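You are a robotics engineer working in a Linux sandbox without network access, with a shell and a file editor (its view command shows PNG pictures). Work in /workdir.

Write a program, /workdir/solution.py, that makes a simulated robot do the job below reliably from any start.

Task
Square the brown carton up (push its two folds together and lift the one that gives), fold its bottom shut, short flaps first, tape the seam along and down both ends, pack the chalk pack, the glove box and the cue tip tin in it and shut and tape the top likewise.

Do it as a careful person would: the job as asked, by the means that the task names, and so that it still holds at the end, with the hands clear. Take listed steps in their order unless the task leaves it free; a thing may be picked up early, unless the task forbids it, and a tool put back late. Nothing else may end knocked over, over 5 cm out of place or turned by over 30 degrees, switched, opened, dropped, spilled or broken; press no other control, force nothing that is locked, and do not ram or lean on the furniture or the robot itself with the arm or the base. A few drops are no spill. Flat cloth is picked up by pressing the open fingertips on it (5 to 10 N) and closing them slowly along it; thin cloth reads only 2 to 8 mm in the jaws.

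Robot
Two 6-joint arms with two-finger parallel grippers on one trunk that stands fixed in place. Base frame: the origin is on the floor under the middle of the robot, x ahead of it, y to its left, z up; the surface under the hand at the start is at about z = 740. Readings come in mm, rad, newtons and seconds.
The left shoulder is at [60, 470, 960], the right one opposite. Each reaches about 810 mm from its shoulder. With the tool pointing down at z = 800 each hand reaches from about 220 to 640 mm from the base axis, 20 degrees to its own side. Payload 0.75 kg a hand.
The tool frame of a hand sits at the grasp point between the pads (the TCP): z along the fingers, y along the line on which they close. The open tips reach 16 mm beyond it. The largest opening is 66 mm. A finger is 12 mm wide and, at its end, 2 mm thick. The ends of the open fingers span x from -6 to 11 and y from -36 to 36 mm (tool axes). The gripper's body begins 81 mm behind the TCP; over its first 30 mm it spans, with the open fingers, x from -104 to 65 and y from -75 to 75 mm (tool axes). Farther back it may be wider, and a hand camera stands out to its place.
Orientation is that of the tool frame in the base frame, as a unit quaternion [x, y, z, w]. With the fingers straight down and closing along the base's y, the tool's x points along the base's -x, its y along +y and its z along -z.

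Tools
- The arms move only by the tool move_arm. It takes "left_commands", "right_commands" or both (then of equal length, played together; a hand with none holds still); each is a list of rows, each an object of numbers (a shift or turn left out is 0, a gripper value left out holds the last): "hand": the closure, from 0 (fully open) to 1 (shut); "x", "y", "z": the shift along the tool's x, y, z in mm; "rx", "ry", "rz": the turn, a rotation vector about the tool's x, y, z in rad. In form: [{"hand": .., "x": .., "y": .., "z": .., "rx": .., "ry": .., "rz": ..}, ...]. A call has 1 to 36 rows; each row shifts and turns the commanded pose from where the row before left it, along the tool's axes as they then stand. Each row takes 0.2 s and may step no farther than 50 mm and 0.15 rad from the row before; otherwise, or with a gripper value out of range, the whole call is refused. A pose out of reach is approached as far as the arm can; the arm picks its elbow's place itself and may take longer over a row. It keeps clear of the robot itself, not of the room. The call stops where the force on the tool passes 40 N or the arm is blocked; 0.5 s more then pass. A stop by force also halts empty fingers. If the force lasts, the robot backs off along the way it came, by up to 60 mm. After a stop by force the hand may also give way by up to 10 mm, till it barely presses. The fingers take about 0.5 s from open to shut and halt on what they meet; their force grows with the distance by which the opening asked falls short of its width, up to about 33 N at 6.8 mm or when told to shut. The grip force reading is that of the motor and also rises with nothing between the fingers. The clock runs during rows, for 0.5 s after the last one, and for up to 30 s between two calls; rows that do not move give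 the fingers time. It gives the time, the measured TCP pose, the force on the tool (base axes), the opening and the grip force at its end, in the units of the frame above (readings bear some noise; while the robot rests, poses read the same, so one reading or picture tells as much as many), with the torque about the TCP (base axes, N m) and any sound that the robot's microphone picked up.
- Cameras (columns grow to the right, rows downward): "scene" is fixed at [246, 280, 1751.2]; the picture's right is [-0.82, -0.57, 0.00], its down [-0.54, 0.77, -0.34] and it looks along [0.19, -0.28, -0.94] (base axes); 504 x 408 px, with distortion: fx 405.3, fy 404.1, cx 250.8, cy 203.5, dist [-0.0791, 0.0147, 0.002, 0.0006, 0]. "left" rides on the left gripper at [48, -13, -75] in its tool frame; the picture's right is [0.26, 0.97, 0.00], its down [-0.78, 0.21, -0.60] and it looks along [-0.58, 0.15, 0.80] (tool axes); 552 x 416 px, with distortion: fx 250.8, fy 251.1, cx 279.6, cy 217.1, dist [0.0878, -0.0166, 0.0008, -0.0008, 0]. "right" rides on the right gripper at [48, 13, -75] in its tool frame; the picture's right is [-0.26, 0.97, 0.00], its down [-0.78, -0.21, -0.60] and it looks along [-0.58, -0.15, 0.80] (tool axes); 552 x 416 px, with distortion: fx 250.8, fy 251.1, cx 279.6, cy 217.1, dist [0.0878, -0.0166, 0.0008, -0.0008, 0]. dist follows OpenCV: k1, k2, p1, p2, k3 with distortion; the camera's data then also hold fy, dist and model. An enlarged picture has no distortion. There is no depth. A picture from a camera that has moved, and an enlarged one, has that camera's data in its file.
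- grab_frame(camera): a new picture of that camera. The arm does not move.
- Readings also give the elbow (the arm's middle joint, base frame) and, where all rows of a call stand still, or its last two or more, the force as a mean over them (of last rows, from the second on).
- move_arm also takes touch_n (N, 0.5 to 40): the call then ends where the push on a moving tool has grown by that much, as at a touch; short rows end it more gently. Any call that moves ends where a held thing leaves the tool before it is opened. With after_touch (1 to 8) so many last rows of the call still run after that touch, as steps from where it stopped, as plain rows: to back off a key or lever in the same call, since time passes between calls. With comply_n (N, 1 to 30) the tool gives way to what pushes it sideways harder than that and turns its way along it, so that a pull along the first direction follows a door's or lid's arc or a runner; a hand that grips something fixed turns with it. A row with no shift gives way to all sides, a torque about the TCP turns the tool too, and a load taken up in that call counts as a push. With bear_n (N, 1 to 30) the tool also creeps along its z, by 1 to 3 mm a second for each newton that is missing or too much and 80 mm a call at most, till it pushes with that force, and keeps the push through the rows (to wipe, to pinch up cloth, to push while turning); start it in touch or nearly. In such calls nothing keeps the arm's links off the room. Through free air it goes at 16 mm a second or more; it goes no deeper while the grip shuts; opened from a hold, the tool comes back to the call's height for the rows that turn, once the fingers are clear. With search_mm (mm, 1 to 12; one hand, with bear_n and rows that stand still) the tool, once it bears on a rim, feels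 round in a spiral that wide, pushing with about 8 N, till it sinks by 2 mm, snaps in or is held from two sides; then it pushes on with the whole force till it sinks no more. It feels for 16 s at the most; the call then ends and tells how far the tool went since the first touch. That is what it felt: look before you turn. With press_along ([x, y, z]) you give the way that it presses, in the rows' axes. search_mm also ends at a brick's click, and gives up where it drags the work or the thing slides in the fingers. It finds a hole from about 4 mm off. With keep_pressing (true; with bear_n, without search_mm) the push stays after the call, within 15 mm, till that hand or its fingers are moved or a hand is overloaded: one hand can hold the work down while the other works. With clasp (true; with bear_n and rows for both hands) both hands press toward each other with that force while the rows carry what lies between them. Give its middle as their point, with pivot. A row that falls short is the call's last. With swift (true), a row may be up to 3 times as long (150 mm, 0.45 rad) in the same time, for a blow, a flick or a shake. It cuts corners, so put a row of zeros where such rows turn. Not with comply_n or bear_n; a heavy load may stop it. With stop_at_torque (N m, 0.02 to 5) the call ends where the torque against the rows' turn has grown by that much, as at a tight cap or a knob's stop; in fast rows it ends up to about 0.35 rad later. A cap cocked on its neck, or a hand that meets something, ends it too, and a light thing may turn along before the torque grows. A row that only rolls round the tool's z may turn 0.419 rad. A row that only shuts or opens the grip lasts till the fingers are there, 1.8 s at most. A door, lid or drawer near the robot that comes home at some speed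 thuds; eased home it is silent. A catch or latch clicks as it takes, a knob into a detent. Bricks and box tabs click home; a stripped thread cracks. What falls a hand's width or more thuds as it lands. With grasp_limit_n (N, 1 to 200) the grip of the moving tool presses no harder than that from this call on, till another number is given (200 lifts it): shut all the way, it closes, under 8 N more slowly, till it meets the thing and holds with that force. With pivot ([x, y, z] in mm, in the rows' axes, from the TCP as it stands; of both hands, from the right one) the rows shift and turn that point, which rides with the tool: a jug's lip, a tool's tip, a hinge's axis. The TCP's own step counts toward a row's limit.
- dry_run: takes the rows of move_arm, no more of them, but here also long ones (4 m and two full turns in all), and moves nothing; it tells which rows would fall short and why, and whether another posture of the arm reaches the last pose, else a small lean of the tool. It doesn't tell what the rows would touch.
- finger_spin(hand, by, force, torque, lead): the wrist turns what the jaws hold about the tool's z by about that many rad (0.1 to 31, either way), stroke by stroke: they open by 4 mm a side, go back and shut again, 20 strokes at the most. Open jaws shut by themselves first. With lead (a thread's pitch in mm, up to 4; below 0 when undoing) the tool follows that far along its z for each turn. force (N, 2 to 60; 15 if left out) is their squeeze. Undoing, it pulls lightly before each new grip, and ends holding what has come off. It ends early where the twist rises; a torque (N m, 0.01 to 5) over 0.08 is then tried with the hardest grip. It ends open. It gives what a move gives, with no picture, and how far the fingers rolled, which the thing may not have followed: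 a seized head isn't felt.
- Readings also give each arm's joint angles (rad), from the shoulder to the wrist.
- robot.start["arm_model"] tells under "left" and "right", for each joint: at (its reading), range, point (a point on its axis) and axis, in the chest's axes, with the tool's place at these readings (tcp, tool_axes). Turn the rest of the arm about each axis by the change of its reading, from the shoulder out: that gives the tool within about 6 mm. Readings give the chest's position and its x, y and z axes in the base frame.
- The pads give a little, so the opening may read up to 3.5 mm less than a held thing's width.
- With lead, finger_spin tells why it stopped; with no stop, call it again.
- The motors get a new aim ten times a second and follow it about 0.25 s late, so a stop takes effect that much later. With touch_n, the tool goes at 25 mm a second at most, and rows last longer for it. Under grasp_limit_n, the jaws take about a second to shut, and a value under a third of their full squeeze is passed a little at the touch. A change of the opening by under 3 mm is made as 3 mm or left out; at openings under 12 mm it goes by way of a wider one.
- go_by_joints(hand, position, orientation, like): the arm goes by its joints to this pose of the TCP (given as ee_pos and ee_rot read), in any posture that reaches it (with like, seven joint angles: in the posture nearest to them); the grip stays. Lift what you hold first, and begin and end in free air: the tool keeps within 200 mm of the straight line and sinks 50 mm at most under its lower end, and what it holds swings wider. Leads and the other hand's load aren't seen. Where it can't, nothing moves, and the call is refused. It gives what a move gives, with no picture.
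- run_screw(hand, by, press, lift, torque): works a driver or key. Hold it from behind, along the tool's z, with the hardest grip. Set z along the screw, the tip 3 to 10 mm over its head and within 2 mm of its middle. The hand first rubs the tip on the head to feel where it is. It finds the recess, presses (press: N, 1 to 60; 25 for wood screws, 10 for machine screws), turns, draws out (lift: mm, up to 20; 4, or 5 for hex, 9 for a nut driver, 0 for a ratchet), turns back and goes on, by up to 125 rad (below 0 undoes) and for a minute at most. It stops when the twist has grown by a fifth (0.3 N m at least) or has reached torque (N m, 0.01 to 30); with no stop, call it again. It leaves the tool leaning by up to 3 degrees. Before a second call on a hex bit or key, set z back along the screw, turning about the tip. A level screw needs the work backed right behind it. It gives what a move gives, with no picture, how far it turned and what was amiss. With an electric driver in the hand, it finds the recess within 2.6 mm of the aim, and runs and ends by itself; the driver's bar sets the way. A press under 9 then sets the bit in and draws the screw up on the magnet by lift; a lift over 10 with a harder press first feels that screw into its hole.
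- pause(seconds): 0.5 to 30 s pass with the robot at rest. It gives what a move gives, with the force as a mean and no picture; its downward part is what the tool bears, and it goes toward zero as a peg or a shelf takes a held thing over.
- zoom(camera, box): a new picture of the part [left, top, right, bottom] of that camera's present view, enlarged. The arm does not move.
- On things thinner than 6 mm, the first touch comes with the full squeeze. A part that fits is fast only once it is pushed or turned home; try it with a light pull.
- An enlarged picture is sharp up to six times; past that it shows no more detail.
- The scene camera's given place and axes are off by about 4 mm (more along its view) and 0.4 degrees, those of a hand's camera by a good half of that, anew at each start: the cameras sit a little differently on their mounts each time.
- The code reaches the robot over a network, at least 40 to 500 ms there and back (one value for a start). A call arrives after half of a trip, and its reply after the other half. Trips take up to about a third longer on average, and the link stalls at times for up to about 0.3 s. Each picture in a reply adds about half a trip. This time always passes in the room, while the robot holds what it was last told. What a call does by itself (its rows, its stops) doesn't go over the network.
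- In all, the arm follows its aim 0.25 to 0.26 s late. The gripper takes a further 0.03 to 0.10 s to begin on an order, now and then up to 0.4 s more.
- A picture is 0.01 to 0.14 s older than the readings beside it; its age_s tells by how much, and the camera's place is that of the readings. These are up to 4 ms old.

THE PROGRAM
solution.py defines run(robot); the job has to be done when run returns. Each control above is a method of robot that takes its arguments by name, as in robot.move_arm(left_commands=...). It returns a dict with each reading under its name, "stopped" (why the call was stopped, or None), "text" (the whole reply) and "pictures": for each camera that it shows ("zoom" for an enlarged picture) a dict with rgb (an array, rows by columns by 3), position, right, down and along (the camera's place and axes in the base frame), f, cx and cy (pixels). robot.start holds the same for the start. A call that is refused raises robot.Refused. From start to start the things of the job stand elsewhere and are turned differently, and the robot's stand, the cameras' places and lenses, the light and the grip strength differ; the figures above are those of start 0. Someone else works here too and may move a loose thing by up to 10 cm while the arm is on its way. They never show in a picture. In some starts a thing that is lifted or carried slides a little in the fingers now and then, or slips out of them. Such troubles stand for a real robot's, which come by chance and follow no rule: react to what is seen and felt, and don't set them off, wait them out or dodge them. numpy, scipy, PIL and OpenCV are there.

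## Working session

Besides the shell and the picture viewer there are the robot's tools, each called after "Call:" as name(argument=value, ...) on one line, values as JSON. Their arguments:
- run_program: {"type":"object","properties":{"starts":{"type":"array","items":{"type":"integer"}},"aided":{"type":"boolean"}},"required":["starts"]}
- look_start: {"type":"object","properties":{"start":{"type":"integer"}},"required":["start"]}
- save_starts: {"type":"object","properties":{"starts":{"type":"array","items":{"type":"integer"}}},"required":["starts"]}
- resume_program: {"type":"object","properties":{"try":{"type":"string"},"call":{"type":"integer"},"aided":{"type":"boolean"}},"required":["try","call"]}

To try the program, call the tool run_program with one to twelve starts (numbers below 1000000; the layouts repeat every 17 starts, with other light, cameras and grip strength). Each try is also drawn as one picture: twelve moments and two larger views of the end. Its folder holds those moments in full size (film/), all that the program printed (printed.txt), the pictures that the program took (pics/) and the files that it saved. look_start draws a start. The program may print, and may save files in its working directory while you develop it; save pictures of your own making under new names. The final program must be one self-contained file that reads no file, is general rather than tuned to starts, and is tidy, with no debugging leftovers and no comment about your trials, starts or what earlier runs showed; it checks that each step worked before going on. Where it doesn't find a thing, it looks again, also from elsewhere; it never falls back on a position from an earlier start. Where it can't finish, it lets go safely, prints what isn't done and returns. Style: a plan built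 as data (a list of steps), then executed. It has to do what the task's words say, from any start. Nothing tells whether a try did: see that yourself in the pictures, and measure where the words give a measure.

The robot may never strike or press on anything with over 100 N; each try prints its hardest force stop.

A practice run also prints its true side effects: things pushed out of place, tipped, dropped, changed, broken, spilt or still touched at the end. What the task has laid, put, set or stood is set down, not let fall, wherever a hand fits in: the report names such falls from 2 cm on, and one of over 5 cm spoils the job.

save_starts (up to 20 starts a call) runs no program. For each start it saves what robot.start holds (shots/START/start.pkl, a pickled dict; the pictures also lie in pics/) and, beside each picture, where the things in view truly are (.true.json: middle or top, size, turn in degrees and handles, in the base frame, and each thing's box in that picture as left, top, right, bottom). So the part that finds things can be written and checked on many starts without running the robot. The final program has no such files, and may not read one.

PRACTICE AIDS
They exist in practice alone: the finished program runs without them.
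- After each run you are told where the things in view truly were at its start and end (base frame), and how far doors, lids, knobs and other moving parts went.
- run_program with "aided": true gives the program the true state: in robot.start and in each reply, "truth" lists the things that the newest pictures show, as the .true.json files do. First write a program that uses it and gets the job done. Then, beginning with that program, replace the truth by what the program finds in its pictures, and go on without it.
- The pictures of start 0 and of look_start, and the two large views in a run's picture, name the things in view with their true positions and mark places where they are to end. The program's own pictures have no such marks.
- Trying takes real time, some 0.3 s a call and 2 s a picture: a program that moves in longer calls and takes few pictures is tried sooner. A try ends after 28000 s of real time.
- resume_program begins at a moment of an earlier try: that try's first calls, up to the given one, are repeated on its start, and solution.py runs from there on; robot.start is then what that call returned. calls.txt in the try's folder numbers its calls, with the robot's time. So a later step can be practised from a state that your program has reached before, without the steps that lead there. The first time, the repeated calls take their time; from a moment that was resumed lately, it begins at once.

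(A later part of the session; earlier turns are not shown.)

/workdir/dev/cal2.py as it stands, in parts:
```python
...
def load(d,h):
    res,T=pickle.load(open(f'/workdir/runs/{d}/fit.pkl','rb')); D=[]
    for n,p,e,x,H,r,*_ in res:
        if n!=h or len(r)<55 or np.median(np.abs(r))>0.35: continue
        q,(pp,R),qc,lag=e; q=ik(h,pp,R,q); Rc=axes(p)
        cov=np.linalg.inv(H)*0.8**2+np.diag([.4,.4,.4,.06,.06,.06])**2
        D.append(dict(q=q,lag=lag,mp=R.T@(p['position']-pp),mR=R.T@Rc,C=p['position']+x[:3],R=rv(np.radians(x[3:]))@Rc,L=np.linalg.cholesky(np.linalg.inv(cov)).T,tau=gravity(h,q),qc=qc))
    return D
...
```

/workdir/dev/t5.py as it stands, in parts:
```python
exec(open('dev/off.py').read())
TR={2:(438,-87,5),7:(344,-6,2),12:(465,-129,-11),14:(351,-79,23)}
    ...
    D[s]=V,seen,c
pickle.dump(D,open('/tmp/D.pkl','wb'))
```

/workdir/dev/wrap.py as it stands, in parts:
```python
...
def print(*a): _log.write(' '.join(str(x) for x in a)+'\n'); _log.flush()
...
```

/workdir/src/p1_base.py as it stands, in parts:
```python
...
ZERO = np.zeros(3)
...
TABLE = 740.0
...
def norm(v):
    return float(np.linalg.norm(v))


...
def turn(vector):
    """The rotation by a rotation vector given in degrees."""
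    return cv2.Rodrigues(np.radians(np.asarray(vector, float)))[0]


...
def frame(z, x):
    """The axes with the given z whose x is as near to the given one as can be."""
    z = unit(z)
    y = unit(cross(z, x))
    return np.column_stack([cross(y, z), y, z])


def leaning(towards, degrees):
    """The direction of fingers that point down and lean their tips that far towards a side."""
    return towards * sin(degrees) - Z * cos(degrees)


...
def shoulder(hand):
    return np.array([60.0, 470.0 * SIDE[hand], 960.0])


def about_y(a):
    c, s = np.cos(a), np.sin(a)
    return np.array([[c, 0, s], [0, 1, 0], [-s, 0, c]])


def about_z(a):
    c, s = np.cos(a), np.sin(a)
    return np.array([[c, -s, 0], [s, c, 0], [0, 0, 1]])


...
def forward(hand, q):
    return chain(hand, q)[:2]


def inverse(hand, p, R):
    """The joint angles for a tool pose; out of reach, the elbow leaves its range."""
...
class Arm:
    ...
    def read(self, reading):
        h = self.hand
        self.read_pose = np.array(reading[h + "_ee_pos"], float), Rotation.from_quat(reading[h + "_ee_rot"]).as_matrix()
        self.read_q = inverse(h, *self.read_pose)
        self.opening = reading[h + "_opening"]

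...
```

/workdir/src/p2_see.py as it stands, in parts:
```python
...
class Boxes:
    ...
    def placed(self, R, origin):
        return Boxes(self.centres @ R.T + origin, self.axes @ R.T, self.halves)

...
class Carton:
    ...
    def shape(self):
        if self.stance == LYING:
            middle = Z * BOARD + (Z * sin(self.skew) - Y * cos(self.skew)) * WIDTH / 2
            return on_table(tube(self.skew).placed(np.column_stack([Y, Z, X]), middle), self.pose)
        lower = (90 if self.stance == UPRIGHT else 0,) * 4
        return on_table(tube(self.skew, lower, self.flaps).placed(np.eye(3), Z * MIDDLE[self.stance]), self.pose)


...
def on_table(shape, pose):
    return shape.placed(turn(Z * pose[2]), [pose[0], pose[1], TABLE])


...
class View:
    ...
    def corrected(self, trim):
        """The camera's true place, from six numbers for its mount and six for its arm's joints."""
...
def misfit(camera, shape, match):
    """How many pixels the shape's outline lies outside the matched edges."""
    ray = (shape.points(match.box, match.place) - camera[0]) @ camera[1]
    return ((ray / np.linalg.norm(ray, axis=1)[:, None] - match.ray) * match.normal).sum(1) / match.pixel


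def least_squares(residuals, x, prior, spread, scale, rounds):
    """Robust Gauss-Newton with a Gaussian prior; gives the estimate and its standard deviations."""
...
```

```bash
cd /workdir; cat > dev/t6.py <<'E'
exec(open('dev/off.py').read())
TR={2:(438,-87,5),7:(344,-6,2),12:(465,-129,-11),14:(351,-79,23)}
D=pickle.load(open('/tmp/D.pkl','rb'))
for s in TR:
    V,seen,c=D[s]; views,matches=zip(*seen); flat=replace(c,pose=ZERO).shape().placed(np.eye(3),-Z*TABLE)
    for name,cs,bs,sc in (('free',50,.01,1),('fixed',.01,.01,1),('base',.3,5,1),('weakprior',50,.01,.3)):
        arm=[2,2,2,.25,.25,.25,3,3,3,3,3,3,bs,bs,bs]; spread=np.array([cs,cs,10]+[4,4,6,.4,.4,.4]+arm+arm)*.7
        parts={"scene":slice(3,9),"left":slice(9,24),"right":slice(24,39)}; x=prior=np.r_[TR[s],np.zeros(36)]
        def residuals(t):
            sh=on_table(flat,t); out=[]
            for v,m in zip(views,matches):
                u=t[parts[v.camera]]; C,R=v.corrected(u[:12]); out.append(misfit((C+(u[12:] if len(u)>6 else 0),R),sh,m))
            return np.concatenate(out)
        for scale,n in ((4,3),(2,1),(sc,3)): x,sd=least_squares(residuals,x,prior,spread,scale,n)
        r=residuals(x); print(s,name,f'{np.median(np.abs(r)):.3f} {np.sqrt(np.mean(np.minimum(r*r,4))):.3f} mean {np.median(r):.2f}',x[:3]-TR[s],sd[:2],x[9:12],x[15:18],x[30:33],*([x[21:24],x[36:]] if bs>1 else []))
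E
python3 dev/t6.py
```

```text
2 free 0.229 0.447 mean 0.05 [ 0.33 -1.7   0.  ] [0.56 0.55] [-0.23 -0.9  -3.69] [-0.66  0.35 -0.14] [0.88 0.07 0.2 ]
2 fixed 0.222 0.451 mean 0.05 [-0.   -0.    0.11] [0.01 0.01] [-0.11 -0.96 -4.83] [-0.6   0.34 -0.04] [ 1.04 -0.01  0.18]
2 base 0.219 0.433 mean 0.05 [ 0.02 -0.    0.02] [0.21 0.21] [-0.16 -0.99 -4.13] [-0.54  0.24 -0.04] [ 0.73 -0.05  0.23] [-1.22  0.34 -0.83] [-1.05  2.89 -1.14]
2 weakprior 0.207 0.447 mean 0.03 [ 0.17 -1.31  0.03] [0.22 0.22] [-0.08 -0.94 -4.11] [-0.65  0.38 -0.16] [0.92 0.05 0.19]
7 free 0.180 0.336 mean 0.01 [-1.01 -4.89  0.13] [0.67 0.44] [ 1.52 -0.82 -2.51] [-0.49  0.16 -0.67] [ 0.49  0.57 -0.16]
7 fixed 0.310 0.598 mean 0.01 [-0.   -0.    0.23] [0.01 0.01] [ 1.67 -0.8  -5.05] [-0.2   0.18 -0.41] [ 0.7   0.43 -0.34]
7 base 0.162 0.318 mean 0.02 [-0.01 -0.01  0.39] [0.21 0.21] [ 1.62 -0.88 -2.71] [-0.12  0.02 -0.6 ] [ 0.72  0.47 -0.13] [-2.31  2.85 -1.27] [ 2.91  3.66 -0.61]
7 weakprior 0.162 0.332 mean 0.01 [-1.14 -4.74  0.1 ] [0.25 0.17] [ 1.98 -0.73 -2.69] [-0.5   0.19 -0.69] [ 0.51  0.55 -0.15]
12 free 0.237 0.490 mean 0.05 [ 3.56 -0.38 -0.34] [0.53 0.62] [ 1.24  1.07 -0.38] [-0.04  0.   -0.21] [ 0.61 -0.03  0.  ]
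12 fixed 0.274 0.527 mean 0.06 [ 0.    0.   -0.19] [0.01 0.01] [ 1.59  1.44 -1.81] [-0.22 -0.01 -0.09] [0.88 0.18 0.05]
12 base 0.222 0.468 mean 0.04 [ 0.05 -0.01 -0.37] [0.21 0.21] [ 1.38  0.99 -1.29] [ 0.03 -0.21 -0.09] [ 0.31  0.18 -0.08] [-3.93 -0.9  -2.23] [-4.88  2.84  0.99]
12 weakprior 0.218 0.494 mean 0.04 [ 3.31 -0.18 -0.34] [0.21 0.26] [ 1.15  1.03 -0.4 ] [-0.04 -0.02 -0.19] [ 0.63 -0.04  0.03]
14 free 0.339 0.656 mean 0.00 [-2.62  0.14 -0.29] [0.49 0.44] [ 2.8  -0.93 -4.82] [ 0.58  0.02 -0.5 ] [-0.04  0.35 -0.44]
14 fixed 0.376 0.698 mean 0.01 [-0.   -0.   -0.51] [0.01 0.01] [ 2.83 -1.33 -3.98] [ 0.72  0.04 -0.62] [-0.25  0.24 -0.44]
14 base 0.316 0.626 mean -0.00 [-0.02  0.02 -0.2 ] [0.21 0.21] [ 2.75 -0.65 -4.27] [ 0.39 -0.33 -0.38] [ 0.44 -0.14 -0.28] [ 4.57  1.86 -2.96] [ 5.14 -3.45 -2.62]
14 weakprior 0.328 0.658 mean 0.00 [-2.45 -0.06 -0.26] [0.2  0.19] [ 3.11 -1.09 -4.6 ] [ 0.59  0.03 -0.54] [-0.07  0.33 -0.43]
```

```bash
cd /workdir; cat > dev/t7.py <<'E'
exec(open('dev/off.py').read())
TR={2:(438,-87,5),7:(344,-6,2),12:(465,-129,-11),14:(351,-79,23)}
D=pickle.load(open('/tmp/D.pkl','rb'))
def fw(h,q,u):
    q=q+np.radians(u[6:12]); p,R=forward(h,q); A=about_z(q[0]); L=u[18:22]
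    p=p+A@about_y(q[1])@[L[0],0,L[1]]+A@about_y(q[1]+q[2])@[L[2],0,L[3]]; Rb=turn(u[15:18])
    return shoulder(h)+u[12:15]+Rb@(p-shoulder(h)),Rb@R
P=[('left',(430,40,745),frame(leaning(-Y,24),-X)),('right',(430,-330,750),frame(leaning(Y,30),-Y)),('left',(410,80,830),frame(-Y,-Z)),('right',(410,-140,830),frame(Y,-Z)),('left',(400,-50,770),frame(leaning(-Y,28),Y)),('right',(400,-250,1000),frame(Y-.3*X,Z))]
for s in TR:
    V,seen,c=D[s]; views,matches=zip(*seen); flat=replace(c,pose=ZERO).shape().placed(np.eye(3),-Z*TABLE); ref=None
    for name,bs,br,ls in (('all',3,.3,2),('free',.01,.001,.01),('base',3,.001,.01),('baserot',3,.3,.01),('link',.01,.001,2)):
        arm=[2,2,3,.25,.25,.25]+[3]*6+[bs]*3+[br]*3+[ls]*4; spread=np.array([50,50,10]+[4,4,6,.4,.4,.4]+arm+arm)
        parts={"scene":slice(3,9),"left":slice(9,31),"right":slice(31,53)}; x=prior=np.r_[TR[s],np.zeros(50)]; cache={}
        def cam(i,v,u):
            k=(i,)+tuple(u)
            if k not in cache:
                if v.joints is None: cache[k]=v.corrected(u)
                else:
                    p0,R0=forward(v.camera,v.joints); p1,R1=fw(v.camera,v.joints,u); C,R=v.given; cache[k]=p1+R1@(R0.T@(C-p0)+u[:3]),R1@turn(u[3:6])@R0.T@R
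            return cache[k]
        def residuals(t):
            sh=on_table(flat,t); return np.concatenate([misfit(cam(i,v,t[parts[v.camera]]),sh,m) for i,(v,m) in enumerate(zip(views,matches))])
        for scale,n in ((4,3),(2,1),(.5,3)): x,sd=least_squares(residuals,x,prior,spread,scale,n)
        r=residuals(x); tips=np.array([turn(-Z*x[2])@(fw(h,inverse(h,np.array(p,float),R),x[parts[h]])[0]-[x[0],x[1],0]) for h,p,R in P])
        if ref is None: ref=tips
        print(s,name,f'{np.median(np.abs(r)):.3f}',np.round(x[:2]-TR[s][:2],1),np.round(np.linalg.norm(tips-ref,axis=1),1),np.round((tips-ref)[:2,2],1),*([x[21:31].round(1),x[43:].round(1)] if name=='all' else []))
E
python3 dev/t7.py
```

```text
2 all 0.190 [ 2.6 -1.6] [0. 0. 0. 0. 0. 0.] [0. 0.] [ 0.2  0.8  0.5  0.1 -0.2 -0.   0.4  1.7  1.2  1.2] [ 1.3  0.6 -0.1 -0.1 -0.2  0.  -0.1 -0.6  0.9  0.4]
2 free 0.211 [-0.1 -1. ] [1.3 1.1 2.  1.1 0.8 1.6] [-0.9  0.3]
2 base 0.208 [ 2.2 -0.2] [2.  0.5 2.6 1.2 1.5 0.9] [-1.2 -0.1]
2 baserot 0.206 [ 1.6 -0. ] [1.9 0.7 2.6 1.  1.5 0.5] [-1.2 -0.2]
2 link 0.193 [ 2.5 -3.1] [0.4 0.3 0.5 0.5 0.2 0.6] [-0.3  0.1]
7 all 0.126 [ 0.1 -2.5] [0. 0. 0. 0. 0. 0.] [0. 0.] [-2.   0.8 -0.   0.   0.3 -0.   0.  -0.1  0.2  0.6] [ 2.   1.1 -0.1 -0.3 -0.2  0.   0.1  0.3  0.   0.6]
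7 free 0.164 [-1.1 -4.7] [1.  2.2 1.4 0.9 0.6 1.7] [ 0.1 -1.9]
7 base 0.150 [-0.4 -2.7] [1.  2.6 1.2 1.  0.8 1.7] [-0.1 -2. ]
7 baserot 0.130 [-0.3 -2.5] [0.3 0.5 0.6 0.4 0.2 0.6] [ 0.  -0.2]
7 link 0.142 [ 0.5 -5.6] [0.4 2.7 0.4 1.3 0.1 1.9] [ 0.2 -2.2]
12 all 0.187 [ 7.6 -1. ] [0. 0. 0. 0. 0. 0.] [0. 0.] [1.2 0.4 0.5 0.  0.  0.  0.2 0.8 0.9 1.7] [ 0.8 -0.2  0.9 -0.1 -0.4  0.   0.3  1.3  0.6  1.3]
12 free 0.222 [ 3.1 -0.3] [1.4 1.1 2.4 1.4 0.9 1.2] [ 0.2 -0.5]
12 base 0.206 [ 6.1 -1.1] [1.9 1.6 2.8 2.  1.6 1.7] [-0.7 -0.9]
12 baserot 0.190 [ 5.8 -0. ] [2.2 1.7 3.  1.3 1.9 1.8] [-1.  -1.3]
12 link 0.210 [ 6.5 -3.1] [0.7 0.6 1.  1.9 0.6 0.7] [ 0.2 -0.1]
14 all 0.259 [-2.8  1.8] [0. 0. 0. 0. 0. 0.] [0. 0.] [ 0.2  2.5 -1.8 -0.2  0.5  0.   0.3  1.1  0.2 -0.6] [ 2.7 -0.3 -0.8 -0.1  0.5  0.  -0.1 -0.5  0.3 -0.3]
14 free 0.333 [-2.9  0.6] [1.2 1.5 1.6 1.7 0.8 0.4] [ 0.7 -0.7]
14 base 0.291 [-4.2  2.8] [2.  0.8 1.7 0.9 0.9 0.5] [ 0.6 -0.4]
14 baserot 0.275 [-2.9  2. ] [0.7 0.4 0.9 0.3 0.5 0.5] [-0.7  0.2]
14 link 0.285 [-3.6  0.8] [1.3 2.5 2.1 2.2 0.7 1.9] [ 0.9 -1.1]
```

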